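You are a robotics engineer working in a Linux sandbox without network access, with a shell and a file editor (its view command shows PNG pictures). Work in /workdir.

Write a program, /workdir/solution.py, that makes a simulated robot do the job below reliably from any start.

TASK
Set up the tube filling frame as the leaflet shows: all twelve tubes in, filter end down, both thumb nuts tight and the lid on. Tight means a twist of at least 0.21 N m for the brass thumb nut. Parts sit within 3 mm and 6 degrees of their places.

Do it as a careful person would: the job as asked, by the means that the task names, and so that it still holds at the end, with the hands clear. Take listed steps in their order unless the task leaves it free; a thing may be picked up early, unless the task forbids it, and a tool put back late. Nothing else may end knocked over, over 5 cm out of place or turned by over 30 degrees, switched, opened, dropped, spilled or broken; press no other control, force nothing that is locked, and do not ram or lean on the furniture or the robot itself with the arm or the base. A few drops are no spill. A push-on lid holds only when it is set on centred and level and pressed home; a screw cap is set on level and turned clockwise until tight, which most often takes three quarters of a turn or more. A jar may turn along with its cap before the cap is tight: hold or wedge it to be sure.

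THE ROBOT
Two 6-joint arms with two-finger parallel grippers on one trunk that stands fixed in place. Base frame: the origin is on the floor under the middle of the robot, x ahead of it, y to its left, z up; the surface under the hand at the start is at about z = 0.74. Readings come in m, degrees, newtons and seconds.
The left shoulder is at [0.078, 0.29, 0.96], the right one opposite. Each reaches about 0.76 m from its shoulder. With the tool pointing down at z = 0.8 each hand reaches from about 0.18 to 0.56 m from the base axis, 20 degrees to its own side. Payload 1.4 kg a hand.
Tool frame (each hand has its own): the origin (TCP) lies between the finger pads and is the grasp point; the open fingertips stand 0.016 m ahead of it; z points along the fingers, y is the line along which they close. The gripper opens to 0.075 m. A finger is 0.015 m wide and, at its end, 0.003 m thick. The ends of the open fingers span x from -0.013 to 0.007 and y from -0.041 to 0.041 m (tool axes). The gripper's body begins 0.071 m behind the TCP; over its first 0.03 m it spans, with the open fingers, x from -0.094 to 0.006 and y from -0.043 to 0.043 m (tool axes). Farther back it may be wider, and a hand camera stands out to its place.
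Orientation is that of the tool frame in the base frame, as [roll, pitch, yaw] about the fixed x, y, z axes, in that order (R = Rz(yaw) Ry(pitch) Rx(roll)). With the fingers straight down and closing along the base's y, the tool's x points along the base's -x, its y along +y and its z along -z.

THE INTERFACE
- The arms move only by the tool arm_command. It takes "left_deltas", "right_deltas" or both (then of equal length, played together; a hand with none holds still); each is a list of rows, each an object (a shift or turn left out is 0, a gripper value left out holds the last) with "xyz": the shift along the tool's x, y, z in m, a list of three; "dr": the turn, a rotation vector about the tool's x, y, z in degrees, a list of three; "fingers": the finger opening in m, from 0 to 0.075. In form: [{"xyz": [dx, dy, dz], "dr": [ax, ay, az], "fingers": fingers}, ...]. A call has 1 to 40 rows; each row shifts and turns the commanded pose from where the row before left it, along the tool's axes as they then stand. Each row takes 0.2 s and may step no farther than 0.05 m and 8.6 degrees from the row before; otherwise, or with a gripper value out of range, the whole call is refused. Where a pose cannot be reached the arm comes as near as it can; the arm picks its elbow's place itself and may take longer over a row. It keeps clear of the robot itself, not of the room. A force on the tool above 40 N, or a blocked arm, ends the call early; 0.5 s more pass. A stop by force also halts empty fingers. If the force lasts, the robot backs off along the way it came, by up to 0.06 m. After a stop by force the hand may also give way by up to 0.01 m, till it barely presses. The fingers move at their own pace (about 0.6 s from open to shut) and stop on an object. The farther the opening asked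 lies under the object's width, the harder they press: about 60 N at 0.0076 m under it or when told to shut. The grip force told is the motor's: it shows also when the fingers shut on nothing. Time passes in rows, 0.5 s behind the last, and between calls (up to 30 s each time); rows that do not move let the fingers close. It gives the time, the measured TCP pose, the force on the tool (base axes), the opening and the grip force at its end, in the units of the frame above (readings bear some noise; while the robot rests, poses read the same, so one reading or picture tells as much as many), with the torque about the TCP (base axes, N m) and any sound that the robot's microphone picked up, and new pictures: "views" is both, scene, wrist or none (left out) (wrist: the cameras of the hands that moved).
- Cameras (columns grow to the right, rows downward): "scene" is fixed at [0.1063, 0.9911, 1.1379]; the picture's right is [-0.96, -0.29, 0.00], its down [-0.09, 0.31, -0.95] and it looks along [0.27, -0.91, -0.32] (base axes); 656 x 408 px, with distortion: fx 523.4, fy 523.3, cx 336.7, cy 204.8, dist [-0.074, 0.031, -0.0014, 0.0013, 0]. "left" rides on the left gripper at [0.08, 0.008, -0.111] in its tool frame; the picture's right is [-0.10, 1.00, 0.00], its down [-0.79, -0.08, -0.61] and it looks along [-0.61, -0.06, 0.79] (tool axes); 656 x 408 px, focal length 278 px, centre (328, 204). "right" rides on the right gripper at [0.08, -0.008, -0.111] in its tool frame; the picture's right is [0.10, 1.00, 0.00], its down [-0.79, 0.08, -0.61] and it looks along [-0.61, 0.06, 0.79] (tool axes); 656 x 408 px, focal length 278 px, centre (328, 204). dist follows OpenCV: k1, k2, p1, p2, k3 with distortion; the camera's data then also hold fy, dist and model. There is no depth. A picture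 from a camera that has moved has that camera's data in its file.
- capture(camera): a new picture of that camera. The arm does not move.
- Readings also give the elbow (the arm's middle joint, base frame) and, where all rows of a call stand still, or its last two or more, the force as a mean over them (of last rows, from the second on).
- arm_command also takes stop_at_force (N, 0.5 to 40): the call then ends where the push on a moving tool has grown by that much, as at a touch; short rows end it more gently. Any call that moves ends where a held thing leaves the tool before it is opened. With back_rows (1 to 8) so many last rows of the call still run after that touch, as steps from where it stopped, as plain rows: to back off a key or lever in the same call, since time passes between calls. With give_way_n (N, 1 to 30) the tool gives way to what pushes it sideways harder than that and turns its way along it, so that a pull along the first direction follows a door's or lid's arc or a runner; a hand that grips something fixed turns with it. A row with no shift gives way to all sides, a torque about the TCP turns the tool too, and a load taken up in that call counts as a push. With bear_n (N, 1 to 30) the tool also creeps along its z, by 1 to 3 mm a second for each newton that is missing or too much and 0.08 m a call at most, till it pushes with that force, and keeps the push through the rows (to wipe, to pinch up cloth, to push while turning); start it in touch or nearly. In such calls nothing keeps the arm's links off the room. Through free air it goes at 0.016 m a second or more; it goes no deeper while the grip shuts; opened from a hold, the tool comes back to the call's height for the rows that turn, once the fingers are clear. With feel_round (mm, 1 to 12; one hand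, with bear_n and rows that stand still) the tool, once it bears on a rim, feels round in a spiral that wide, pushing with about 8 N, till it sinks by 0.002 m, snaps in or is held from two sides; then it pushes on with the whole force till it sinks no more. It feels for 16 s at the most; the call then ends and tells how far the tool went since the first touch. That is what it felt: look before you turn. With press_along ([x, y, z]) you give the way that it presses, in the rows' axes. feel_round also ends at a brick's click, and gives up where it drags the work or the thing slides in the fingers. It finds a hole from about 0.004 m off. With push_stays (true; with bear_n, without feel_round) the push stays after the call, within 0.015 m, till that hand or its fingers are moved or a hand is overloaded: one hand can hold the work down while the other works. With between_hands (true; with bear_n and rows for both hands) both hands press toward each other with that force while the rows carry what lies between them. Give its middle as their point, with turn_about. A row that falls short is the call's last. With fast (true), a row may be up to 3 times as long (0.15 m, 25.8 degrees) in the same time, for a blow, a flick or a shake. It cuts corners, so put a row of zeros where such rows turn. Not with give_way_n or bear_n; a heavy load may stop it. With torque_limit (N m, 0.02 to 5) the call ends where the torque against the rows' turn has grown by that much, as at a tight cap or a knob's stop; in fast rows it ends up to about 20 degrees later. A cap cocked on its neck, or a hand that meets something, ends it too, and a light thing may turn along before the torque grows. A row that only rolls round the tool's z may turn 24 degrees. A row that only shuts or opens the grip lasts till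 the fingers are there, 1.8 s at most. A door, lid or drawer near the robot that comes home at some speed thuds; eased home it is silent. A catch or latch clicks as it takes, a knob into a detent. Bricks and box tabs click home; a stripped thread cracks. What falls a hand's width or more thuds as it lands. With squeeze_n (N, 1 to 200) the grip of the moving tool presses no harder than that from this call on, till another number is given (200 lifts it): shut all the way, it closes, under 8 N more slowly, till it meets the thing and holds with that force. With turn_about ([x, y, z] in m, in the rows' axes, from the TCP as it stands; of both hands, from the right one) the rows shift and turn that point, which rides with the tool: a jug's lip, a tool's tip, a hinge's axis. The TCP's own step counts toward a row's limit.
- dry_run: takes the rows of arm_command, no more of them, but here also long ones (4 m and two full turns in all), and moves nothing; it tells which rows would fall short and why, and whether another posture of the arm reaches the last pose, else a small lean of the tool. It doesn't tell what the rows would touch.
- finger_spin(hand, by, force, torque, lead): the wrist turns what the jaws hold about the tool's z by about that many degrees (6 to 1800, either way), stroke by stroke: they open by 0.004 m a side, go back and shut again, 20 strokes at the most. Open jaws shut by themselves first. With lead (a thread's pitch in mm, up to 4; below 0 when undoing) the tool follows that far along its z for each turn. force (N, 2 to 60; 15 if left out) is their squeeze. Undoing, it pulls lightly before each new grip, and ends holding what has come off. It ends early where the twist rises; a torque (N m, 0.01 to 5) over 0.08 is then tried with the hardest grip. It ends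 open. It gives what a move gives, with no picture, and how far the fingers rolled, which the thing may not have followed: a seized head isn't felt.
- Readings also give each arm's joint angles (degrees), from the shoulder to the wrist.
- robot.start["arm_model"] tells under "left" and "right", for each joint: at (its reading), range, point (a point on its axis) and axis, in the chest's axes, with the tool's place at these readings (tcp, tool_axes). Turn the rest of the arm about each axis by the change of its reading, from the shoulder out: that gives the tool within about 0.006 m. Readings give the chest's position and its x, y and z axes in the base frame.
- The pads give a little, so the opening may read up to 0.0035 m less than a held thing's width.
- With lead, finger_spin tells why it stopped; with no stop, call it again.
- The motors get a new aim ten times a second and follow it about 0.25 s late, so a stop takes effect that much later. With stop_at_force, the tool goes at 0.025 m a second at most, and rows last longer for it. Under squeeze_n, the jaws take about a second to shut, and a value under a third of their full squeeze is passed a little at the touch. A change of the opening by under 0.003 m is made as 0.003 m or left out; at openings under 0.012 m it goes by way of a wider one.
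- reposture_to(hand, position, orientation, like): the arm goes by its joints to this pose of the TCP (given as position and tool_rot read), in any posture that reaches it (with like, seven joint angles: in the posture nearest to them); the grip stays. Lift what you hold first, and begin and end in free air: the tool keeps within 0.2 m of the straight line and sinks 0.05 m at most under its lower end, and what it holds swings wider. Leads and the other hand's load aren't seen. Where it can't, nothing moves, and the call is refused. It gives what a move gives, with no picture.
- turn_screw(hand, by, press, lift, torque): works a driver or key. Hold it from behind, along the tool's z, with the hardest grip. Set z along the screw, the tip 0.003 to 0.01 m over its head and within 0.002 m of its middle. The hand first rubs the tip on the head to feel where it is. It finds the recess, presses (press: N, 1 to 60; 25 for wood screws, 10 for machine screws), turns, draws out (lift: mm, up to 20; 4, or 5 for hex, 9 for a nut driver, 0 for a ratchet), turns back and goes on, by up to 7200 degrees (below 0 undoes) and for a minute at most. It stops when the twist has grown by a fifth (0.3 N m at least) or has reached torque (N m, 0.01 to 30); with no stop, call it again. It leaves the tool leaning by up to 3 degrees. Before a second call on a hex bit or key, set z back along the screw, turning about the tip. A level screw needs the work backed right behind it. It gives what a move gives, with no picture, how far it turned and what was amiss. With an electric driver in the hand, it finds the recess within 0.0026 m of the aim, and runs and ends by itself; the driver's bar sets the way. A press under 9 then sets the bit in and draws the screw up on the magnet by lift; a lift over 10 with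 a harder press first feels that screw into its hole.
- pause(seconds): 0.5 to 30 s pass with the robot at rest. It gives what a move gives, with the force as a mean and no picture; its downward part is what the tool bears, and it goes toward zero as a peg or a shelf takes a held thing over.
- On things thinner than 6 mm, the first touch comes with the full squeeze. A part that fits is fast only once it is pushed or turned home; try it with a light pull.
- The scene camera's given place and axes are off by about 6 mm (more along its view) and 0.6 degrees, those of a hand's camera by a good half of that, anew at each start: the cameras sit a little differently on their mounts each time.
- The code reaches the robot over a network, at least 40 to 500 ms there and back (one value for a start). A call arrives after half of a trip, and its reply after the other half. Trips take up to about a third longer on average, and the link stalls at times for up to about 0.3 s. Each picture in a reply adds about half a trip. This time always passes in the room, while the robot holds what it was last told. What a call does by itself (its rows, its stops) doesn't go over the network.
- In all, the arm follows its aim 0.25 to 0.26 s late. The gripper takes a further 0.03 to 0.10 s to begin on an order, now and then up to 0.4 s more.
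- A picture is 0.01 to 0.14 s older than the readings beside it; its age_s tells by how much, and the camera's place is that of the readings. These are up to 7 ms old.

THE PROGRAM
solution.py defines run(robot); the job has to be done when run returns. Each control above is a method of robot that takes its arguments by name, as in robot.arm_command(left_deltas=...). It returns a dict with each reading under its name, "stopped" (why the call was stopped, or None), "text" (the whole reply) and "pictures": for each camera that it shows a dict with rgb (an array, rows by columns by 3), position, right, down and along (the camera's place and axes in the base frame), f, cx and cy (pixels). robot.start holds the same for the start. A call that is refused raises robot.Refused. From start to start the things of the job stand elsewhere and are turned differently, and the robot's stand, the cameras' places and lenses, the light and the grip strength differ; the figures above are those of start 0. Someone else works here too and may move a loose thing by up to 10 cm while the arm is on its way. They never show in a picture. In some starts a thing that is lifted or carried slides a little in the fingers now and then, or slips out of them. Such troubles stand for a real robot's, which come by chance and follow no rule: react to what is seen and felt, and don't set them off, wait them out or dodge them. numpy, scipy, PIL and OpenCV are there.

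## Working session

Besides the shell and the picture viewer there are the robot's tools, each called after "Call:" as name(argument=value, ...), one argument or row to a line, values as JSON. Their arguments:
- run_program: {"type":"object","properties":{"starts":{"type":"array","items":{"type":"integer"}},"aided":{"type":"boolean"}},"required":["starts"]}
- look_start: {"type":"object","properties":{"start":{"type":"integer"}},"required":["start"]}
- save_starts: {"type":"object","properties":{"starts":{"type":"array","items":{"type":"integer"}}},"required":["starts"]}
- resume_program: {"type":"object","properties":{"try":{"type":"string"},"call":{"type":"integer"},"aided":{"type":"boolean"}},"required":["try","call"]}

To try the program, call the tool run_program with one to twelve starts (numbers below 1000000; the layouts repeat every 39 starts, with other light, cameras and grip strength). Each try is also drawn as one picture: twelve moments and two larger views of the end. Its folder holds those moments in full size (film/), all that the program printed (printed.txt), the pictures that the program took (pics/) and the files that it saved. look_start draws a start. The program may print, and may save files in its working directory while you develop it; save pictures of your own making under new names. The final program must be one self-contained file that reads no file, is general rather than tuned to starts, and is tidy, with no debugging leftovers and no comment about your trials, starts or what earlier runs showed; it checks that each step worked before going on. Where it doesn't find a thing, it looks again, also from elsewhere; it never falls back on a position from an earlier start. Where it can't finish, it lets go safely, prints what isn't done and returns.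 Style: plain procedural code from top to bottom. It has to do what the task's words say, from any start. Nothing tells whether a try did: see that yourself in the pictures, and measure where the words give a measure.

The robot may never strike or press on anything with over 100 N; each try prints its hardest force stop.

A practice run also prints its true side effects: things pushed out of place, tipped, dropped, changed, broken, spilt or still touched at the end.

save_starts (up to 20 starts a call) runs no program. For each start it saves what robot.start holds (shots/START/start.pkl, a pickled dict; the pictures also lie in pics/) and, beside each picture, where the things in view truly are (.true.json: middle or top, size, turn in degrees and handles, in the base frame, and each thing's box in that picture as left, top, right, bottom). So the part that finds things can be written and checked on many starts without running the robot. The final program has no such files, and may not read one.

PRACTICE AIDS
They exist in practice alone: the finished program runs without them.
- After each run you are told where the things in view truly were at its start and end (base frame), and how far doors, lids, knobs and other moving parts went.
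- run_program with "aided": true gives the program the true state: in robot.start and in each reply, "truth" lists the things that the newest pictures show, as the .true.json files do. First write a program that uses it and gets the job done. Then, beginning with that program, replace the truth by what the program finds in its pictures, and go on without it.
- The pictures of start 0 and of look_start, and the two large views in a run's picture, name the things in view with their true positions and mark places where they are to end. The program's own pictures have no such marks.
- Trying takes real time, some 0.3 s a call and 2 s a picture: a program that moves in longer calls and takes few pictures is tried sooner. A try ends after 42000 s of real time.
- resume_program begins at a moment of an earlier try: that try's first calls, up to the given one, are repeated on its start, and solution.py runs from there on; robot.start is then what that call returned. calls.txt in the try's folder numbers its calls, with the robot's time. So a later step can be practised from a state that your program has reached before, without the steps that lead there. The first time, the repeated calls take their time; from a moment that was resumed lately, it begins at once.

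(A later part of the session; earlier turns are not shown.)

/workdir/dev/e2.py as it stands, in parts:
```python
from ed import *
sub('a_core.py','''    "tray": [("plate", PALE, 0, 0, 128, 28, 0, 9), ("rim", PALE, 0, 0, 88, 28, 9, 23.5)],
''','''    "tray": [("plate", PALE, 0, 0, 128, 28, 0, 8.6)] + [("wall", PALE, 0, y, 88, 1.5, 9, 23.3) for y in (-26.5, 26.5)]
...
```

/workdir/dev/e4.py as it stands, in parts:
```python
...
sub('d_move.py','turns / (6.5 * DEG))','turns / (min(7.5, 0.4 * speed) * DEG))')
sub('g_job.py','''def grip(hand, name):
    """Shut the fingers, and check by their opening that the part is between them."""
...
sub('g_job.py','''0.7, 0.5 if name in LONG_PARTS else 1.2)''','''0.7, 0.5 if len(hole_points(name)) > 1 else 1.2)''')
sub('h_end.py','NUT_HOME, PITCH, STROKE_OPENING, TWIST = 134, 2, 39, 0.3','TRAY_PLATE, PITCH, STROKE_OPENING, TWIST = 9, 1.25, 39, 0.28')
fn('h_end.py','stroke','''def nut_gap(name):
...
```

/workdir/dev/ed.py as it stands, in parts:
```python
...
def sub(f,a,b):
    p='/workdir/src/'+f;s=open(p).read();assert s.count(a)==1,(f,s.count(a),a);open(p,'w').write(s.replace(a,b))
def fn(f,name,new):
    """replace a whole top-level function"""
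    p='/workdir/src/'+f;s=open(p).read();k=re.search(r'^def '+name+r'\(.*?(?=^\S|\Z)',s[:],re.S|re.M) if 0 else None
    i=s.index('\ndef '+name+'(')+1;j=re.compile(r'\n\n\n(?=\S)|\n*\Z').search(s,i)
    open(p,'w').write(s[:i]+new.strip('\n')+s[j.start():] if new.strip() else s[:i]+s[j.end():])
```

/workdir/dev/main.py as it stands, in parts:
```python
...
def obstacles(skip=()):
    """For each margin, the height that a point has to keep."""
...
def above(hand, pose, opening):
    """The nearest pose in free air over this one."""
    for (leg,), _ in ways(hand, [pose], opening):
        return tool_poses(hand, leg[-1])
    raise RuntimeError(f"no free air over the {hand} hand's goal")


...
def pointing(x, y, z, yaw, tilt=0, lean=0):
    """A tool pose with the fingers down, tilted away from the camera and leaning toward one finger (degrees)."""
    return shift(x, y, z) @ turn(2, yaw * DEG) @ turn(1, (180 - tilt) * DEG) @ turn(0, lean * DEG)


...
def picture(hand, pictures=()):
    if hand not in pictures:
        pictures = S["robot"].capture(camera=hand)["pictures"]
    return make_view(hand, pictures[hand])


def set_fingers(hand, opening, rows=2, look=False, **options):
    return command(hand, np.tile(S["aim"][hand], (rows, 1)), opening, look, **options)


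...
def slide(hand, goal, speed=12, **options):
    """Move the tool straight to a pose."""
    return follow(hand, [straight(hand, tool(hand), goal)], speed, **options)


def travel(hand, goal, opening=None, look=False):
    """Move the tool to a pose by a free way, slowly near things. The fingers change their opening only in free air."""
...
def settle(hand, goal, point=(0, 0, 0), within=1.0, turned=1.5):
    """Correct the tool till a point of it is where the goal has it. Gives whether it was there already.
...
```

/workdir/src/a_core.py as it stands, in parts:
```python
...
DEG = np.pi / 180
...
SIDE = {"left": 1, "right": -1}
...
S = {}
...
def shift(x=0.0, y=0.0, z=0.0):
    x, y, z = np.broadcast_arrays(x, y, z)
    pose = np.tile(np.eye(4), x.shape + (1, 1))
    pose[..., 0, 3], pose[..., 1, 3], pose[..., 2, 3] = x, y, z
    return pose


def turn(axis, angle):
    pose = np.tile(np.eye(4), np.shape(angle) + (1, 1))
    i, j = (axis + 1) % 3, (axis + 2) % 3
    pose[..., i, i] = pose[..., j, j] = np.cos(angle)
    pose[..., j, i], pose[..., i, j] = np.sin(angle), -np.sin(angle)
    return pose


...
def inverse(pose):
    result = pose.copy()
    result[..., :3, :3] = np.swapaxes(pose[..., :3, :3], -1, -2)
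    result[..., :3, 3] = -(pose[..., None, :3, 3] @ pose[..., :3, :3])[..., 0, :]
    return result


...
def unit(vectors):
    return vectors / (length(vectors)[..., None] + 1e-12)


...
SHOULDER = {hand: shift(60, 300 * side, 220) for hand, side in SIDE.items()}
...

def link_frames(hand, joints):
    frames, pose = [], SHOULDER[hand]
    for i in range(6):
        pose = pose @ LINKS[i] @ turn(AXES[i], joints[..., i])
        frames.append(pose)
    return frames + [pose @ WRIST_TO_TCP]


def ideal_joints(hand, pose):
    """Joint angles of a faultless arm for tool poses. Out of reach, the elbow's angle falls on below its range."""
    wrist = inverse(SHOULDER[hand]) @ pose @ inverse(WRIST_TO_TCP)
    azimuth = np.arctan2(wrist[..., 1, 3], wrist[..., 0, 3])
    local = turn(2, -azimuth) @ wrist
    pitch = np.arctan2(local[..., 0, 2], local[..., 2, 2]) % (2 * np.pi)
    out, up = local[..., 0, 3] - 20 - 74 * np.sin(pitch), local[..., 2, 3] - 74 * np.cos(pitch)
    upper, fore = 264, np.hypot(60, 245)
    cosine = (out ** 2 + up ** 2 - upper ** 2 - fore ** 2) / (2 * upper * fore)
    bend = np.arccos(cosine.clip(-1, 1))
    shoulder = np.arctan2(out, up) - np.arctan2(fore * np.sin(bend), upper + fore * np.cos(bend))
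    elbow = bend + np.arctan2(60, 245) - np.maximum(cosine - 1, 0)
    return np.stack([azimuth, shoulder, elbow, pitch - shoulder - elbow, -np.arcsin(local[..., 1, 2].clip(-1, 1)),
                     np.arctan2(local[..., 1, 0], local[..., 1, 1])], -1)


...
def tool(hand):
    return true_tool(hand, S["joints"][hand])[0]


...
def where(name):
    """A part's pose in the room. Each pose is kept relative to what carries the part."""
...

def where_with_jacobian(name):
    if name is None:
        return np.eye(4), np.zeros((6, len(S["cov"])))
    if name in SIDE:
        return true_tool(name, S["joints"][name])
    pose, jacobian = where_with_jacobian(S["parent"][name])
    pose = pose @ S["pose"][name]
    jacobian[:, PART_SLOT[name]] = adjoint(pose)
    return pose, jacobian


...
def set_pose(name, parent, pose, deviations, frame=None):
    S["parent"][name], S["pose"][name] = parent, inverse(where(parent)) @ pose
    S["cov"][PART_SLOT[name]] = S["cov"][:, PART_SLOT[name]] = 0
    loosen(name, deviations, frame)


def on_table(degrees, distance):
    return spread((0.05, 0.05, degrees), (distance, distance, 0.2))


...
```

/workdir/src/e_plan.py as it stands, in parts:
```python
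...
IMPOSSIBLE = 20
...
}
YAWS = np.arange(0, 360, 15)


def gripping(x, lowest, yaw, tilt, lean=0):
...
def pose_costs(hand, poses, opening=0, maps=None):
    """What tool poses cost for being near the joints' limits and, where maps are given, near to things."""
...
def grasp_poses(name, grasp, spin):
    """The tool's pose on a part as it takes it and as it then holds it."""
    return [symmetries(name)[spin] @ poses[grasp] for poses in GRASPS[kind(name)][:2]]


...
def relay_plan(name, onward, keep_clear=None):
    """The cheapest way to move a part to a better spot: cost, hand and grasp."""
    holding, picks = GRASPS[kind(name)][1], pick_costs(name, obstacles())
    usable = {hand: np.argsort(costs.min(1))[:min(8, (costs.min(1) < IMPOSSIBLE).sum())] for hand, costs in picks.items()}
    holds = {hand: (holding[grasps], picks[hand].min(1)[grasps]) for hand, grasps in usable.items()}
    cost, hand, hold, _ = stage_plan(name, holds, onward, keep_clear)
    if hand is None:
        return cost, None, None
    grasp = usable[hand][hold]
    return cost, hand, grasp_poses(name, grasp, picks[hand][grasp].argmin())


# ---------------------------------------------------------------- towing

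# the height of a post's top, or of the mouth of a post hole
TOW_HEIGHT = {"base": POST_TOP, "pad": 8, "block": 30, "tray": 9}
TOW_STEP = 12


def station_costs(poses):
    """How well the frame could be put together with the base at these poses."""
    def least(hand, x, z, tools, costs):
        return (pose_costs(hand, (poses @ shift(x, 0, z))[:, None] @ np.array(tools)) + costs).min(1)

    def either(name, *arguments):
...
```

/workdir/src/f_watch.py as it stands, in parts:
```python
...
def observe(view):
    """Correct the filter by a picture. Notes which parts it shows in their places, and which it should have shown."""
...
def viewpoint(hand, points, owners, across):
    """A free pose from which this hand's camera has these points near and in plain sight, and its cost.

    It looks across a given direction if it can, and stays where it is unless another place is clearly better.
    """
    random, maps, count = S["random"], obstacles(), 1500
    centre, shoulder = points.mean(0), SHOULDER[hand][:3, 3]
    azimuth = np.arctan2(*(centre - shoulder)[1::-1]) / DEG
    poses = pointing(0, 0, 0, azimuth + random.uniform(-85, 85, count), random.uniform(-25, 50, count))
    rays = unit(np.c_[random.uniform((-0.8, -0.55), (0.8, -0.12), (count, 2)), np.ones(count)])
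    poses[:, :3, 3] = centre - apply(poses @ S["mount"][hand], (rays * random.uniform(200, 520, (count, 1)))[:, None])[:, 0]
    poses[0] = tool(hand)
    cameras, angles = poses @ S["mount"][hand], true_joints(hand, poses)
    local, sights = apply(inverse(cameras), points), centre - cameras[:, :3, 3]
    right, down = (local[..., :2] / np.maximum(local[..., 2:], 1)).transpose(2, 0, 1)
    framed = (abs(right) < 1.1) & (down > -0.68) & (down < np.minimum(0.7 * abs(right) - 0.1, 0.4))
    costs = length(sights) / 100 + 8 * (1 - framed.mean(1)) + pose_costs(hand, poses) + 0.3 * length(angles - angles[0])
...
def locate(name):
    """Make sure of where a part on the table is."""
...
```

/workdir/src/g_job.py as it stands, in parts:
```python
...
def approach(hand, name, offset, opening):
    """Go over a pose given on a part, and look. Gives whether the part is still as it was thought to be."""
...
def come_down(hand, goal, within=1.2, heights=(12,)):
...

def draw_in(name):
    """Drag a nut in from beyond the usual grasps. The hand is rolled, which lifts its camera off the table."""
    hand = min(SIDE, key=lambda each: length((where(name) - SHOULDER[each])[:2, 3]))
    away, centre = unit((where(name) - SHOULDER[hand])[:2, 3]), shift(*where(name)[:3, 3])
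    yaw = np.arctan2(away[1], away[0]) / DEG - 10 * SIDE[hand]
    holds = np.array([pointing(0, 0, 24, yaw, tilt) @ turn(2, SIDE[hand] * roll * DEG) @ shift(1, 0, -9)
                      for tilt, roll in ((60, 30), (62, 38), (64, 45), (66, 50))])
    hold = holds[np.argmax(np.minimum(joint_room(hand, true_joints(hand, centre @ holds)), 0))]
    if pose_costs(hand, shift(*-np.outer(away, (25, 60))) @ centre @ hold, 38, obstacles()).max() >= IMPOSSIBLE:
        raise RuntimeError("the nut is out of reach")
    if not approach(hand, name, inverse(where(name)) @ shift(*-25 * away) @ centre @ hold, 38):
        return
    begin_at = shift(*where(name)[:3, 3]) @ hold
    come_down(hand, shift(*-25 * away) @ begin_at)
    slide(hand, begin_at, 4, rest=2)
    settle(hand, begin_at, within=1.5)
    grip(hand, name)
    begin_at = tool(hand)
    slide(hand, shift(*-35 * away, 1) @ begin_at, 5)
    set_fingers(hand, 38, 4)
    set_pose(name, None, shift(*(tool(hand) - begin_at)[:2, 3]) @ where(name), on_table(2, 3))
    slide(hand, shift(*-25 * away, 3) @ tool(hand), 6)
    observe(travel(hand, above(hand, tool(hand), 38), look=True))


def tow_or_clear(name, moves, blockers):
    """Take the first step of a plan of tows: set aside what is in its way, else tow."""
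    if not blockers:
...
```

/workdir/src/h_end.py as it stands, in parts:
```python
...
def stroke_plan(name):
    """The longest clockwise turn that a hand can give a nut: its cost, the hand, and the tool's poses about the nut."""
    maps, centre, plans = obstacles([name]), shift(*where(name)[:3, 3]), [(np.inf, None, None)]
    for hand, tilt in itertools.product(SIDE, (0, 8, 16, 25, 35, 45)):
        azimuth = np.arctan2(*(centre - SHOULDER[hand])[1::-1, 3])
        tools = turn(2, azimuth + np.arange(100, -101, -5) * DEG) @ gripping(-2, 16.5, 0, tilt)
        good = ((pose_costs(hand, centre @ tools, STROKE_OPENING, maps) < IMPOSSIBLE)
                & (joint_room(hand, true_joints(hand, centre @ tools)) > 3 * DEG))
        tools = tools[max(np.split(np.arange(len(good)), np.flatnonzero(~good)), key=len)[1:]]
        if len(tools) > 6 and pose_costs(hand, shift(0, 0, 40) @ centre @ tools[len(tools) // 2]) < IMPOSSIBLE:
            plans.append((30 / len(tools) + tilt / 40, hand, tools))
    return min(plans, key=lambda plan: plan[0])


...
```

```bash
cd /workdir; cat src/b_see.py
```

```text
# ---------------------------------------------------------------- shapes of the hand and the arm

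# z, front edge, back edge and thickness of a finger
FINGER = np.array([(16, 7, -5, 1.4), (-12, 8, -32, 5.9), (-20, 8, -40, 8.7), (-38, 8, -60, 16.2), (-52, 8, -94, 21.9),
                   (-64, 8, -94, 25)])
# opposite corners of the left hand's body, its motor, the wrist, the camera's stalk and the camera
HAND_BOXES = (((-96, -45, -85), (6, 45, -62)), ((-94, -22, -107), (-73, 22, -85)), ((-73, -29, -150), (-15, 29, -85)),
              ((-15, -12, -130), (76, 18, -114)), ((76, -6, -132), (100, 22, -108)))
# link, centre and radius of balls that cover the arm up to the wrist
ARM_BALLS = ([(1, (0, 0, z), 50) for z in (90, 180, 264)] + [(2, (-60, 0, z), 42) for z in (20, 75, 130, 185)]
             + [(3, (0, 0, 0), 42), (3, (0, 0, 74), 38), (3, (-40, 0, 74), 36), (3, (-70, 0, 74), 36)])


def corners(low, high):
    return np.array(list(itertools.product(*zip(low, high))), float)


def hand_pieces(hand, opening):
    """The corners of the hand's convex pieces in the tool frame."""
    pieces = [corners(*box) for box in HAND_BOXES]
    for side, i in itertools.product((-1, 1), range(len(FINGER) - 1)):
        pieces.append(np.array([(x, side * (opening / 2 + y), z) for z, front, back, thickness in FINGER[i:i + 2]
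                                for x in (front, back) for y in (0, thickness)]))
    return np.array(pieces) * (1, SIDE[hand], 1)


def arm_balls(hand, angles):
    frames = link_frames(hand, angles)
    return np.stack([apply(frames[link], centre) for link, centre, _ in ARM_BALLS], -2)


# ---------------------------------------------------------------- pictures


def ramp(values, low, high):
    return np.clip((values - low) / (high - low), 0, 1)


def colour_maps(hand, rgb):
    """How well each pixel fits each colour, judged against the wood of the table."""
    logs = np.log(cv2.GaussianBlur(rgb, (0, 0), 0.7) + 8)
    tones = np.stack([logs[..., 0] - logs[..., 1], logs[..., 1] - logs[..., 2], logs[..., 1]], -1)
    few = tones[::3, ::3].reshape(-1, 3)
    for window in (0.11, 0.07, 0.05):
        wood = (abs(few[:, :2] - S["wood"][hand][:2]).max(1) < window) & (few[:, 2] > 4.2)
        if wood.mean() > 0.03:
            S["wood"][hand] = np.median(few[wood], 0)
    red, yellow, light = np.moveaxis(tones - S["wood"][hand].astype(np.float32), -1, 0)
    blue, cold = ramp(-yellow, 0.38, 0.5), ramp(-red - yellow, 0.16, 0.34)
    glare = ramp(yellow - red, 0.04, 0.16) * ramp(light, 0.2, 0.35)
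    brass = np.maximum(ramp(yellow, 0.16, 0.42), glare)
    return np.array([ramp(np.hypot(red, 0.75 * yellow), 0.17, 0.09) * ramp(light, -1.0, -0.7), blue,
                     ramp(red - yellow, 0.25, 0.55), brass, brass * ramp(light, -0.3, 0.05),
                     ramp(red + yellow, 0.1, 0.5), cold * (1 - blue) * ramp(light, -0.65, -0.3),
                     cold * (1 - blue) * ramp(light, -0.9, -0.5),
                     ramp(-light, 0.3, 0.7) * (1 - blue) * ramp(red, 0.25, 0.1), ramp(light, -1.2, 0.8),
                     np.zeros_like(red)], np.float32)


def project(view, points):
    """Pixels of points given in the camera's frame."""
    return view["focal"] * points[..., :2] / np.maximum(points[..., 2:], 5) + view["centre"]


def robot_mask(view):
    """The pixels that the robot hides, and the picture's border."""
    mask = np.ones(view["rgb"].shape[:2], np.uint8)
    mask[4:-4, 4:-4] = 0
    to_camera = inverse(true_camera(view)[0])
    for hand in SIDE:
        pieces = apply(to_camera @ tool(hand), hand_pieces(hand, S["opening"][hand]))
        for piece in pieces[pieces[..., 2].min(1) > 15]:
            outline = cv2.convexHull(project(view, piece).round().astype(np.int32))
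            cv2.fillConvexPoly(mask, outline, 1)
            cv2.polylines(mask, [outline], True, 1, 7)
    other = OTHER[view["hand"]]
    for centre, (_, _, radius) in zip(apply(to_camera, arm_balls(other, S["joints"][other])), ARM_BALLS):
        if centre[2] > 2 * radius:
            cv2.circle(mask, project(view, centre).astype(int), int(view["focal"] * radius / centre[2]), 1, -1)
    return mask > 0


def make_view(hand, picture):
    rgb = picture["rgb"].astype(np.float32)
    view = dict(hand=hand, joints=S["joints"][hand], rgb=rgb, maps=colour_maps(hand, rgb), focal=picture["f"],
                centre=np.array([picture["cx"], picture["cy"]]) - 0.5, weights={}, shares={})
    view["mask"] = robot_mask(view)
    note_camera(view)
    return view


def note_camera(view):
    view["camera"], view["play"] = true_camera(view)[0], S["arms"][ARM_SLOT[view["hand"]]][PLAY].copy()


def pixel_index(view, pixels):
    rows, columns = view["mask"].shape
    return (pixels[..., 1] + 0.5).astype(int).clip(0, rows - 1), (pixels[..., 0] + 0.5).astype(int).clip(0, columns - 1)


def edge_table(part):
    """Rows of point, tangent, the two faces' normals, outward direction, colour, solid, edge number and spacing."""
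    rows, up, number = [], np.array([0.0, 0, 1]), itertools.count()

    def add(points, tangent, first, second, outward, colour, solid):
        columns = [np.broadcast_to(v, points.shape) for v in (points, tangent, first, second, outward)]
        tail = (colour, solid, next(number), length(points[1] - points[0]))
        rows.append(np.c_[np.hstack(columns), np.tile(tail, (len(points), 1))])

    def circle(count):
        angles = np.arange(count) * 2 * np.pi / count
        return np.c_[np.cos(angles), np.sin(angles), np.zeros(count)]

    for solid, (form, colour, x, y, half_x, half_y, bottom, top) in enumerate(SOLIDS[part]):
        centre, half = np.array([x, y, (bottom + top) / 2]), np.array([half_x, half_y, (top - bottom) / 2])
        if form == "rod":
            rim = circle(28 if half_x > 6 else 16)
            for end in (up, -up):
                add(centre + (rim + end) * half, np.cross(up, rim), end, rim, end + rim, colour, solid)
            continue
        for axis, a, b in itertools.product(range(3), (-1, 1), (-1, 1)):
            along, first, second = np.eye(3)[axis], a * np.eye(3)[(axis + 1) % 3], b * np.eye(3)[(axis + 2) % 3]
            count = int(half[axis] / 2.8)
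            outer = form != "wall" or (first + second)[:2] @ (x, y) > 0
            if count > 1 and outer and (form == "box" or (first + second)[2] > 0):
                steps = (np.arange(count)[:, None] + 0.5) * 2 / count - 1
                faces = (first, second, first + second) if form == "box" else (up, 0, first + second - up)
                add(centre + (first + second + steps * along) * half, along, *faces, colour, solid)
    for x, y, radius, z in HOLES.get(part, ()):
        add((x, y, z) + radius * circle(16), np.cross(up, circle(16)), up, 0, -circle(16), ANY if radius > 6 else LIGHT, 0)
    return np.vstack(rows)


def face_table(part):
    """Ten planes round each solid, a little wider than it is."""
    angles = np.arange(8) * np.pi / 4
    normals = np.r_[np.c_[np.cos(angles), np.sin(angles), np.zeros(8)], [(0, 0, 1), (0, 0, -1)]]
    offsets = []
    for form, _, x, y, half_x, half_y, bottom, top in SOLIDS[part]:
        width = np.full(8, half_x) if form == "rod" else abs(normals[:8, :2]) @ (half_x, half_y)
        offsets.append(np.r_[width + 1.2 + normals[:8, :2] @ (x, y), top, -bottom])
    return normals, np.array(offsets)


EDGES = {part: edge_table(part) for part in SOLIDS}
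FACES = {part: face_table(part) for part in SOLIDS}


def occluders(camera):
    """The faces of all solids in the camera's frame, and whose they are."""
    normals, offsets, owners = [np.zeros((0, 10, 3))], [np.zeros((0, 10))], []
    for name in S["pose"]:
        pose = inverse(camera) @ where(name)
        turned, distances = FACES[kind(name)][0] @ pose[:3, :3].T, FACES[kind(name)][1]
        normals.append(np.broadcast_to(turned, distances.shape + (3,)))
        offsets.append(distances + turned @ pose[:3, 3])
        owners += [10 * PARTS.index(name) + solid for solid in range(len(distances))]
    return np.concatenate(normals), np.concatenate(offsets), np.array(owners, int)


def hidden(blockers, points, owners):
    normals, offsets, others = blockers
    slopes = normals @ points.T
    crossings = offsets[..., None] / np.where(abs(slopes) < 1e-9, 1e-9, slopes)
    enter = np.where(slopes < 0, crossings, 0).max(1)
    leave = np.where(slopes > 0, crossings, np.inf).min(1)
    return ((enter < leave) & (enter < 1 - 1.5 / length(points)) & (others[:, None] != owners)).any(0)


def edge_rows(name, eye):
    """The rows of the edge table that show from a point, and the flanks of round solids; for a hand, its fingers."""
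    if name in SIDE:
        zs = np.arange(10.0, -50, -1.5)
        ys = S["opening"][name] / 2 + np.interp(-zs, -FINGER[:, 0], FINGER[:, 3])
        return np.array([(8, side * y, z, 0, side * rise, -1.5, *[0, side, 0] * 3, BLACK, 0, side * (9 - z // 20), 1.5)
                         for y, z, rise in zip(ys, zs, np.gradient(ys)) for side in (-1, 1)])
    table = EDGES[kind(name)].copy()
    if name == "pad" and S["parent"][name] in SIDE:
        table[:, 1] *= S["opening"][S["parent"][name]] / 56
    if S["parent"][name] is not None:
        table[table[:, 15] == PALE, 15] = PAPER
    if name == "tray":
        table = table[(table[:, 15] != ANY) | (length(eye - table[:, :3]) < 200)]
    facing = (unit(eye - table[:, :3])[:, None] * table[:, 6:12].reshape(-1, 2, 3)).sum(2)
    mirroring = (table[:, 15] == BLUE) & (facing.max(1) < 0.3)
    rows = [table[((facing > 0.08).sum(1) == 1) & ~mirroring]]
    for solid, (form, colour, x, y, radius, _, bottom, top) in enumerate(SOLIDS[kind(name)]):
        offset = eye[:2] - (x, y)
        if form == "rod" and length(offset) > radius + 25:
            zs = np.arange(bottom + 3, top - 1, 4)
            for side in (-1, 1):
                angle = np.arctan2(offset[1], offset[0]) + side * np.arccos(radius / length(offset))
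                out = (np.cos(angle), np.sin(angle), 0)
                row = np.tile((x + radius * out[0], y + radius * out[1], 0, 0, 0, 1, *out * 3, colour, solid,
                               40 + 2 * solid + (side > 0), 0), (len(zs), 1))
                row[:, 2], row[:, 18] = zs, 4 * np.cos(np.arctan2(eye[2] - zs, length(offset)))
                rows.append(row)
    return np.vstack(rows)


def outline(view, name, pose, blockers):
    """The visible edge points of a part whose pose is given in the camera's frame."""
    eye = inverse(pose)[:3, 3]
    table = edge_rows(name, eye)
    points = apply(pose, table[:, :3])
    if name not in SIDE:
        seen = (points[:, 2] > 45) & ~view["mask"][pixel_index(view, project(view, points))]
        seen[seen] = ~hidden(blockers, points[seen], 10 * PARTS.index(name) + table[seen, 16])
        table, points = table[seen], points[seen]
    planes = np.cross(table[:, 3:6], table[:, :3] - eye)
    planes *= np.sign((planes * table[:, 12:15]).sum(1))[:, None]
    normals = planes @ pose[:2, :3].T
    scale = view["focal"] / points[:, 2]
    slopes = planes * (scale / (length(normals) + 1e-9))[:, None]
    return dict(local=table[:, :3], points=points, pixels=project(view, points), normals=unit(normals), scale=scale,
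                slopes=np.c_[np.cross(table[:, :3], slopes), slopes], colour=table[:, 15].astype(int),
                edge=table[:, 17].astype(int), weight=np.minimum(1, table[:, 18] * scale / 3))


def sample(image, pixels):
    pixels = pixels.astype(np.float32)
    return cv2.remap(image, pixels[..., 0], pixels[..., 1], cv2.INTER_CUBIC, borderMode=cv2.BORDER_REPLICATE)


def find_edges(view, line, reach):
    """How far along its normal each edge point has a step from its colour, and whether it has one."""
    steps = np.arange(-reach - 2, reach + 2.01, 0.5)
    pixels = line["pixels"][:, None] + steps[:, None] * line["normals"][:, None]
    along = line["normals"][:, None, ::-1] * (-0.8, 0.8)
    profile = np.mean([sample(view["rgb"], pixels + k * along) for k in (-1, 0, 1)], 0).clip(0, 255)
    linear = (profile / 255) ** 2.2
    slope = length(linear[:, 4:-2] - linear[:, 2:-4])
    contrast = length(profile[:, 6:-2] - profile[:, 2:-6])
    colour = view["maps"][(line["colour"][:, None], *pixel_index(view, pixels))]
    fall = np.where(line["colour"][:, None] == ANY, 0.3, colour[:, :-8] - colour[:, 8:])
    fall = np.maximum(fall, 0.15 * colour[:, :-8] * (line["colour"][:, None] == PAPER))
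    peak = (slope[:, 1:-1] >= slope[:, 2:]) & (slope[:, 1:-1] > slope[:, :-2]) & (contrast > 10) & (fall > 0.05)
    score = peak * np.minimum(contrast, 60) * np.minimum(fall, 0.5) * np.exp(-(steps[4:-4] / reach) ** 2)
    rows, best = np.arange(len(score)), score.argmax(1)
    before, middle, after = (slope[rows, best + k] for k in range(3))
    offsets = steps[4:-4][best] + 0.25 * (before - after) / np.minimum(before - 2 * middle + after, -1e-9)
    found = score.max(1) > 0
    return np.where(found, offsets, 0), found


def relative(view, name):
    """A part's pose in the camera's frame, and how that depends on the filter's state."""
    camera, camera_jacobian = true_camera(view)
    pose, jacobian = where_with_jacobian(name)
    return inverse(camera) @ pose, adjoint(inverse(pose)) @ (jacobian - camera_jacobian)


def coarse_step(view, lines, pose, covariance):
    """The likely shift of a part that lays its outlines best on its colours."""
    line = {key: np.concatenate([each[key] for each in lines]) for key in ("points", "normals", "colour")}
    chosen = np.flatnonzero(line["colour"] != ANY)
    chosen = chosen[::max(1, len(chosen) // 110)]
    if len(chosen) < 6:
        return np.zeros(6)
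    points, normals, colour = (line[key][chosen] for key in ("points", "normals", "colour"))
    local = apply(inverse(pose), points)
    motions = np.array([np.cross(axis, local) for axis in np.eye(3)] + [axis + 0 * local for axis in np.eye(3)])
    values, vectors = np.linalg.eigh(covariance)
    factor = vectors * np.sqrt(np.maximum(values, 0))
    motions = (factor.T @ (motions @ pose[:3, :3].T).reshape(6, -1)).astype(np.float32)
    random = np.random.default_rng(0)
    tries = np.r_[np.zeros((1, 6)), random.normal(size=(1500, 6)) * 1.2]
    for width in (0.5, 0.35, 0.22, 0.14, 0.09, 0.05, 0.03):
        pixels = project(view, points + (tries.astype(np.float32) @ motions).reshape(len(tries), -1, 3))
        inside, outside = (view["maps"][(colour, *pixel_index(view, pixels + k * normals))] for k in (-1.6, 1.6))
        score = np.where(colour == LIGHT, 0.3 + 1.5 * (inside - outside), inside * (1 - 0.7 * outside))
        score = np.where(view["mask"][pixel_index(view, pixels)], 0.35, score).mean(1) - 0.004 * (tries ** 2).sum(1)
        best = tries[np.argsort(-score)[:12]]
        tries = np.r_[best, np.repeat(best, 25, 0) + random.normal(size=(300, 6)) * width]
    return factor @ best[0]


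def match(view, name, pose, covariance, step, blockers, reaches):
    """Lay a part's edges on those in the picture. Gives its shift, what that tells, and the share that fits."""
    for reach in reaches:
        line = outline(view, name, pose @ to_pose(step), blockers)
        if line["weight"].sum() < 5:
            return step, None, 0.0
        offsets, found = find_edges(view, line, reach)
        found &= (line["colour"] != ANY) | (reach < 5)
        slopes, errors, start = line["slopes"], offsets, step
        members = line["edge"] == np.unique(line["edge"])[:, None]
        firmness = 1 / (0.2 ** 2 + (0.15 * line["scale"].mean()) ** 2)
        for tolerance in (reach / 2, reach / 3, reach / 4):
            weights = found * line["weight"] / 0.4 ** 2 / (1 + (errors / tolerance) ** 2) ** 2
            sums = (members * weights) @ slopes
            weighted = slopes.T * weights - (sums.T / (members @ weights + firmness)) @ (members * weights)
            information = weighted @ slopes
            step = covariance @ np.linalg.solve(np.eye(6) + information @ covariance,
                                                weighted @ (offsets + slopes @ start))
            errors = offsets - slopes @ (step - start)
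    return step, information, fitting_share(line, found & (abs(errors) < 1.0))


def fitting_share(line, fitting):
    """The share of a part's edges that fit; low also where those fail that hold it against one way of sliding."""
    weights = line["weight"] * np.where(line["colour"] == ANY, 0.5, 1)
    slopes = line["slopes"][:, 2:5] * (1 / 80, 1, 1) / line["scale"][:, None]
    kept, whole = (2 * np.eye(3) + (slopes.T * each) @ slopes for each in (weights * fitting, weights))
    return min(weights @ fitting / weights.sum(), 1.6 * np.linalg.eigvals(np.linalg.solve(whole, kept)).real.min())


def fit(view, name, needed=0.6, search=False):
    """Correct the filter by one part in one picture. Gives the share of its edges that fit, None if it is hidden."""
    camera = true_camera(view)[0]
    pose, jacobian = relative(view, name)
    covariance = jacobian @ S["cov"] @ jacobian.T
    blockers = occluders(camera)
    line = outline(view, name, pose, blockers)
    view["weights"][name] = line["weight"].sum()
    if view["weights"][name] < 7:
        return None
    step, reaches = np.zeros(6), (3.5, 2.5, 2)
    if name in SIDE:
        reaches = (18, 12, 7, 4, 2.5)
    elif search or np.percentile(((line["slopes"] @ covariance) * line["slopes"]).sum(1), 80) > 1.6 ** 2:
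        lines = [outline(view, each, inverse(camera) @ where(each), blockers) for each in family(name)]
        step, reaches = coarse_step(view, lines, pose, covariance), (6, 5, 4, 3, 2)
        blockers = occluders(camera @ pose @ inverse(pose @ to_pose(step)))
    step, information, share = match(view, name, pose, covariance, step, blockers, reaches)
    precision = np.linalg.inv(covariance + 1e-12 * np.eye(6))
    if share < needed or step @ precision @ step > 40:
        return min(share, needed - 0.01)
    cross = S["cov"] @ jacobian.T
    shrink(cross, covariance, information)
    goal = pose @ to_pose(step)
    for _ in range(1 if length(step[3:]) < 2 else 3):
        correct(cross @ precision @ to_step(inverse(relative(view, name)[0]) @ goal))
    S["fits"][id(view), name] = (goal, information, precision @ step)
    return share


def shrink(cross, covariance, information):
    S["cov"] -= cross @ np.linalg.solve(np.eye(6) + information @ covariance, information) @ cross.T
    S["cov"] = (S["cov"] + S["cov"].T) / 2


def revisit(view):
    """Give the filter the play that the arm had in an earlier picture."""
    age_filter(view["hand"], np.inf)
    S["arms"][ARM_SLOT[view["hand"]]][PLAY] = view["play"]


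def solve_afresh(views, prior, play):
    """Run the filter anew over the fits made so far, about its present estimate, to rid it of early mistakes."""
    S["cov"][:] = 0
    S["cov"][:60, :60] = prior["cov"][:60, :60]
    for name in children(None):
        pose = where(name)
        set_pose(name, None, flat(pose[0, 3], pose[1, 3], heading(pose)), on_table(10, 30))
        for child in children(name):
            loosen(child, spread((0.3, 0.3, 1), 0.3))
    change = np.r_[prior["arms"] - S["arms"], np.zeros(6 * len(PARTS))]
    for view in views:
        slot = np.arange(60)[ARM_SLOT[view["hand"]]][PLAY]
        S["arms"][slot] = change[slot] = S["cov"][slot] = S["cov"][:, slot] = 0
        S["cov"][slot, slot] = (play * PLAY_SPREAD) ** 2
        for name in PARTS:
            if (id(view), name) in S["fits"]:
                goal, information, pull = S["fits"][id(view), name]
                pose, jacobian = relative(view, name)
                cross = S["cov"] @ jacobian.T
                miss = pull + information @ (to_step(inverse(pose) @ goal) - jacobian @ change)
                change += cross @ np.linalg.solve(np.eye(6) + information @ jacobian @ cross, miss)
                shrink(cross, jacobian @ cross, information)
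    correct(change)


def remember():
    return {key: S[key].copy() for key in ("arms", "cov", "pose", "parent", "fits")}


def probes(name, rest):
    """Points on a resting part's colour, and points round it (x, y, outward x and y, near and far height)."""
    _, colour, x, y, half_x, half_y, bottom, top = SOLIDS[kind(name)][0]
    box = apply(rest, corners((x - half_x, y - half_y, bottom), (x + half_x, y + half_y, top)))
    (x, y, _), half, top = box.mean(0), np.ptp(box, axis=0) / 2, box[:, 2].max()
    xs, ys = (np.linspace(-1, 1, 2 + int(h / 12)) * max(0.62 * h, h - 6) if h > 5 else [0] for h in half[:2])
    inside = [(x + u, y + v, top - 1) for u in xs for v in ys]
    if half[2] > 20:
        inside += [(x, y, z) for z in np.linspace(5, top - 12, 6)]
    around = [(x + u, y + k * (half[1] + 7), 0, k, 0, top) for u in xs for k in (-1, 1)]
    around += [(x + k * (half[0] + 7), y + v, k, 0, 0, top) for v in ys for k in (-1, 1)]
    return colour, np.array(inside), np.array(around)


def tube_probes(places, gaps):
    return (PALE, np.array([(x, y, z) for x, y in places for z in (45, 70, 98)]),
            np.array([(x, y, 0, 0, 60, 60) for x, y in gaps]))


def known_pixels(view, skip):
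    """The pixels that the robot or parts other than these hide."""
    mask = view["mask"].astype(np.uint8)
    to_camera = inverse(true_camera(view)[0])
    for name in S["pose"]:
        for _, _, x, y, half_x, half_y, bottom, top in SOLIDS[kind(name)] if name not in skip else ():
            box = corners((x - half_x, y - half_y, bottom), (x + half_x, y + half_y, top))
            box = apply(to_camera @ where(name), box)
            if box[:, 2].min() > 20:
                hull = cv2.convexHull(project(view, box).round().astype(np.int32))
                cv2.fillConvexPoly(mask, hull, 1)
                cv2.polylines(mask, [hull], True, 1, 2)
    return mask > 0


def colour_score(views, masks, tries, colour, inside, around, wood_share=0.0):
    """How well parts at these places (x, y, yaw) agree with the colours of the pictures."""
    poses, sums = flat(*tries.T).astype(np.float32), np.zeros((4, len(tries)))
    backs = inverse(poses)
    for view, mask in zip(views, masks):
        seen_from = inverse(view["camera"]).astype(np.float32) @ poses
        facing = ((apply(backs, view["camera"][:3, 3])[:, None, :2] - around[:, :2]) * around[:, 2:4]).sum(2) > 0
        ring = np.dstack([np.tile(around[:, :2], (len(tries), 1, 1)), np.where(facing, around[:, 4], around[:, 5])])
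        on, off = (pixel_index(view, project(view, apply(seen_from, points))) for points in (inside, ring))
        clear = (1 - view["maps"][colour][off]) * (1 - wood_share + wood_share * view["maps"][WOOD][off])
        weight = np.minimum(1, 400 / length(seen_from[:, :3, 3])) ** 3
        sums += weight * np.array([(view["maps"][colour][on] * ~mask[on]).mean(1), (~mask[on]).mean(1),
                                   (clear * ~mask[off]).mean(1), (~mask[off]).mean(1)])
    return sums[0] / (sums[1] + 0.4 * np.maximum(1 - sums[1], 0.3)) * (sums[2] + 0.06) / (sums[3] + 0.1)


def candidates(views, name, rest, near, radius):
    """Likely poses of a part on the table by its colour, best first. The rack is known by its tubes."""
    if name == "rack" and not children(name):
        return []
    if name == "rack":
        places = np.array([S["pose"][tube][:2, 3] for tube in children(name)])
        pattern = tube_probes(places, [(x, y) for x in (-112, -96, -64, -32, 0, 32, 64, 96, 112) for y in (-18, 18)])
    else:
        pattern = probes(name, rest) + (0.6,)
    masks, spots = [known_pixels(view, family(name)) for view in views], []
    for view, mask in zip(views, masks):
        camera, (rows, columns) = view["camera"], np.nonzero((view["maps"][pattern[0]] > 0.6) & ~mask)
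        rays = np.c_[(np.c_[columns, rows] - view["centre"]) / view["focal"], np.ones(len(rows))] @ camera[:3, :3].T
        hits = camera[:2, 3] + rays[:, :2] * (camera[2, 3] - pattern[1][:, 2].mean()) / np.maximum(-rays[:, 2:], 1e-3)
        spots.append(hits[(length(hits - near) < radius) & (length(hits - camera[:2, 3]) < 2.2 * camera[2, 3])])
    spots = np.vstack(spots)
    if S["inland"] is not None:
        spots = spots[S["inland"][cells(spots)] > (0 if name == "rack" else -35)]
    spots = np.unique((spots / 4).round() @ (1, 1j)) * 4
    if len(spots) < 4:
        return []
    random = np.random.default_rng(0)
    spots = np.c_[spots.real, spots.imag, np.zeros(len(spots))]
    if name == "rack":
        single = tube_probes([(0, 0)], [(-11, 0), (11, 0), (0, -11), (0, 11)])
        spots = spots[np.argsort(-colour_score(views, masks, spots, *single))[:80]]
    tries = spots[random.integers(len(spots), size=8000)] + random.uniform(-np.pi, np.pi, (8000, 1)) * (0, 0, 1)
    if name == "rack":
        tries[:, :2] = (flat(*tries.T) @ shift(*-places[random.integers(len(places), size=8000)].T))[:, :2, 3]
    for width in (12, 8, 5, 3, 2, 1, 0):
        score = colour_score(views, masks, tries, *pattern)
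        order, best = np.argsort(-score), []
        while len(order) and len(best) < 8:
            best.append(order[0])
            order = order[length(tries[order, :2] - tries[order[0], :2]) > 25]
        result = [flat(*tries[i]) @ rest for i in best if score[i] > max(0.35, 0.8 * score.max())]
        noise = random.normal(size=(60 * len(best), 3)) * (width, width, width / 70)
        tries = np.r_[tries[best], np.repeat(tries[best], 60, 0) + noise]
    if name == "rack" and result:
        result[1:1] = [result[0] @ shift(x) for x in (-32, 32, -64, 64)]
    return result[:7 if name == "rack" else 3]


def detect(views, name, rest=np.eye(4), near=(520, 50), radius=720):
    """Search pictures for a part that rests on the table, and take it into the filter."""
    best = (0, remember())
    if name == "rack" and name not in S["pose"]:
        set_pose(name, None, flat(-2000, 0), on_table(1, 1))
        for tube, (x, y) in zip(TUBES, RACK_HOLES):
            set_pose(tube, name, where(name) @ shift(x, y, 6), spread((0.3, 0.3, 1), 0.3))
    prepared = remember()
    for pose in candidates(views, name, rest, near, radius):
        set_pose(name, None, pose, on_table(3, 6 if len(views) == 1 else 4))
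        nearest = sorted(views, key=lambda view: length(view["camera"][:3, 3] - pose[:3, 3]))
        shares = []
        for view in nearest:
            if len(views) > 1:
                revisit(view)
            shares += [fit(view, member) for member in family(name)[::-1]]
        share = np.mean([each for each in shares if each is not None] or [0])
        if share > max(best[0], 0.7 if name == "rack" else 0.78 if len(views) == 1 else 0.55):
            best = (share, remember())
        S.update({key: value.copy() for key, value in prepared.items()})
    S.update(best[1])
    return best[0]
```

```bash
cd /workdir; grep -l "left the tool" runs/*/trace.txt | while read f; do echo "== $f"; awk '/ pick /{p=$0} /left the tool/ && / ! /{print "   ", p; print "   ", substr($0,1,60)}' $f; done; for k in pad block tray lid sleeve nut tube; do echo $k $(cat runs/*/trace.txt | grep -c " pick [a-z]* $k"); done; du -sh runs; df -h /workdir | tail -1
```

```text
== runs/024_start23/trace.txt
    c58 p25 t138   pick left block <-1,0,23>
    c66 p26 t155      ! stopped in row 7 (left hand): the held t
== runs/027_start80/trace.txt
    c93 p34 t272   pick left pad <1,0,18>
    c104 p36 t299      ! stopped in row 28 (left hand): the held
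== runs/029_start0/trace.txt
    c31 p18 t105   pick left pad <-2,0,18>
    c39 p20 t130      ! heard: thud | stopped in row 28 (left ha
== runs/029_start9/trace.txt
    c30 p20 t118    pick left block <-2,0,22>
    c50 p25 t176      ! stopped in row 9 (left hand): the held t
== runs/031_start23/trace.txt
    c176 p37 t424   pick right nut 2 <-3,2,32>
    c272 p61 t781       ! stopped in row 18 (right hand): the he
    c176 p37 t424   pick right nut 2 <-3,2,32>
    c292 p65 t875       ! stopped in row 20 (right hand): the he
== runs/035_start202/trace.txt
    c83 p26 t206   pick left pad <-47,0,19>
    c91 p27 t222      ! stopped in row 7 (left hand): the held t
== runs/036_start198/trace.txt
    c17 p16 t64    pick right lid (<0,0,28>,<0,0,28>)
    c26 p20 t104       ! stopped in row 9 (right hand): the held
== runs/037_start215/trace.txt
    c698 p254 t1314   pick left nut 1 (<-3,-3,32>,<-3,-3,32>)
    c729 p266 t1391      ! stopped in row 9 (right hand): the he
== runs/037_start232/trace.txt
    c170 p46 t386   pick left block (<27,-0,23>,<27,-0,23>)
    c180 p47 t406      ! stopped in row 5 (left hand): the held 
== runs/039_start221/trace.txt
    c17 p16 t66  pick right nut 1 (<5,-5,30>,<5,-5,30>)
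    c24 p18 t98     ! stopped in row 5 (right hand): the held th
== runs/039_start226/trace.txt
    c17 p16 t69  pick right nut 1 (<2,7,30>,<2,7,30>)
    c103 p48 t270    ! stopped in row 3 (right hand): the held t
pad 41
block 50
tray 25
lid 27
sleeve 54
nut 46
tube 187
5.7G	runs
/dev/vda        252G  7.5G   74G  10% /
```

```bash
cd /workdir/dev; cat > /tmp/e1.py <<'EOF'
from ed import *
fn('g_job.py','draw_in','''
def draw_in(name):
    """Bring a nut in from beyond the usual grasps. The hand lies on its side and pinches the rim of the head."""
    _, hand, hold, stretch = pinch_plan(name)
    if hand is None:
        raise RuntimeError("the nut is out of reach")
    back = shift(*20 * unit(stretch))
    if not approach(hand, name, inverse(where(name)) @ back @ upright(name) @ hold, PINCH_OPENING):
        return
    come_down(hand, back @ upright(name) @ hold)
    observe(picture(hand))
    slide(hand, upright(name) @ hold, 3, rest=2)
    settle(hand, upright(name) @ hold, (1, 0, 16), 1.2)
    start = tool(hand)
    try:
        set_fingers(hand, 0, 6, squeeze_n=200)
        if not 9 < S["opening"][hand] < 16:
            raise RuntimeError("the fingers have missed the nut's rim")
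        for step in ((0, 0, 7), (*stretch, 7), (*stretch, 2)):
            slide(hand, shift(*step) @ start, 4)
    finally:
        set_fingers(hand, PINCH_OPENING, 4)
        set_pose(name, None, shift(*(tool(hand) - start)[:2, 3]) @ where(name), on_table(2, 6))
        slide(hand, shift(*25 * unit(stretch), 2) @ tool(hand), 6)
    if name not in observe(travel(hand, above(hand, tool(hand), PINCH_OPENING), look=True))["shown"]:
        locate(name)
''')
sub('e_plan.py','''    return cost, hand, grasp_poses(name, grasp, picks[hand][grasp].argmin())
''','''    return cost, hand, grasp_poses(name, grasp, picks[hand][grasp].argmin())


def pinch_plan(name):
    """How to pinch a far nut by its rim: cost, hand, the tool's pose about the nut, and the stretch to bring it in."""
    maps, plans = obstacles([name]), [(IMPOSSIBLE, None, None, None)]
    for hand, slant, roll, distance in itertools.product(SIDE, (0, -15, 15, -30, 30), (-90, 90), (45, 70, 100)):
        yaw = azimuth(hand, where(name)) / DEG + slant
        way = np.array([np.cos(yaw * DEG), np.sin(yaw * DEG)])
        hold = pointing(*-6 * way, 20, yaw, 69) @ turn(2, roll * DEG) @ shift(-1, 0, -16)
        poses = shift(*-np.outer(way, np.linspace(0, distance + 25, 5))) @ upright(name) @ hold
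        cost = pose_costs(hand, poses, PINCH_OPENING, maps).max() + abs(slant) / 30 + 100 / distance
        plans.append((cost, hand, hold, -distance * way))
    return min(plans, key=lambda plan: plan[0])
''')
sub('e_plan.py','''YAWS = np.arange(0, 360, 15)
''','''YAWS = np.arange(0, 360, 15)
PINCH_OPENING = 26
''')
sub('a_core.py','''def where_with_jacobian(name):''','''def upright(name):
    """A frame at a part's place that has the room's axes."""
    return shift(*where(name)[:3, 3])


def where_with_jacobian(name):''')
sub('a_core.py','''def link_frames(hand, joints):''','''def azimuth(hand, pose):
    return np.arctan2(*(pose - SHOULDER[hand])[1::-1, 3])


def link_frames(hand, joints):''')
sub('a_core.py','''    azimuth = np.arctan2(wrist[..., 1, 3], wrist[..., 0, 3])
    local = turn(2, -azimuth) @ wrist''','''    pan = np.arctan2(wrist[..., 1, 3], wrist[..., 0, 3])
    local = turn(2, -pan) @ wrist''')
sub('a_core.py','np.stack([azimuth, shoulder','np.stack([pan, shoulder')
sub('f_watch.py','''    centre, shoulder = points.mean(0), SHOULDER[hand][:3, 3]
    azimuth = np.arctan2(*(centre - shoulder)[1::-1]) / DEG
    poses = pointing(0, 0, 0, azimuth + random.uniform(-85, 85, count), random.uniform(-25, 50, count))''','''    centre = points.mean(0)
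    yaws = azimuth(hand, shift(*centre)) / DEG + random.uniform(-85, 85, count)
    poses = pointing(0, 0, 0, yaws, random.uniform(-25, 50, count))''')
sub('h_end.py','''        azimuth = np.arctan2(*(centre - SHOULDER[hand])[1::-1, 3])
        tools = turn(2, azimuth + np''','''        tools = turn(2, azimuth(hand, centre) + np''')
s=open('/workdir/src/h_end.py').read().replace('shift(*where(name)[:3, 3])','upright(name)');open('/workdir/src/h_end.py','w').write(s)
EOF
PYTHONPATH=. python3 /tmp/e1.py && python3 -c "import build" && ls ../runs | grep -E "^03[3-9]" | tr '\n' ' '; time python3 sim.py 037_start215 037_start231 037_start217 037_start228
```

```text
033_start23 034_start23 035_start198 035_start202 035_start205 035_start211 036_start198 036_start199 036_start209 036_start211 036_start215 036_start224 036_start226 036_start231 037_start199 037_start207 037_start215 037_start217 037_start220 037_start221 037_start224 037_start226 037_start228 037_start230 037_start231 037_start232 038_start221 038_start224 038_start226 038_start230 039_start221 039_start224 039_start226 Trying again: the fingers have missed the nut's rim
Trying again: the fingers have missed the nut's rim
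Trying again: the fingers have missed the nut's rim
Trying again: the fingers have missed the nut's rim
Trying again: the fingers have missed the nut's rim
037_start215 23s 411c stage:lblock stage:rnut 1 stage:rsleeve 2 tow:base120 tow:base144 tow:base120 st4.3 tow:pad192 l:pad(drop17) l:block(drop17) r:sleeve 1 r:sleeve 2 tow:tray72 r:tray r:nut 1 r40 FAIL nut 2 the fingers have missed the nut's rim
037_start231 28s 411c stage:rsleeve 1 tow:base120 tow:base72 tow:base24 st7.8 tow:pad48 tow:pad192 r:pad(drop47) tow:block144 l:block(drop17) r:sleeve 1 r:sleeve 2 tow:tray216 tow:tray168 r:tray r:nut 1 r40 r:nut 2 l40 r:lid
037_start217 22s 389c stage:rnut 2 stage:rsleeve 2 tow:base216 tow:base144 st6.4 stage:lblock tow:pad240 l:pad(drop23) l:block(drop35) r:sleeve 1 r:sleeve 2 tow:tray168 r:tray r:nut 1 r40 r:nut 2 l40 r:lid
037_start228 19s 346c stage:lsleeve 1 tow:base240 tow:base144 st2.2 tow:pad192 l:pad(drop29) l:block(drop17) r:sleeve 1 r:sleeve 2 r:tray r:nut 1 l40 l:nut 2 l40 r:lid
real	1m32.941s
user	1m31.623s
sys	0m1.240s
```

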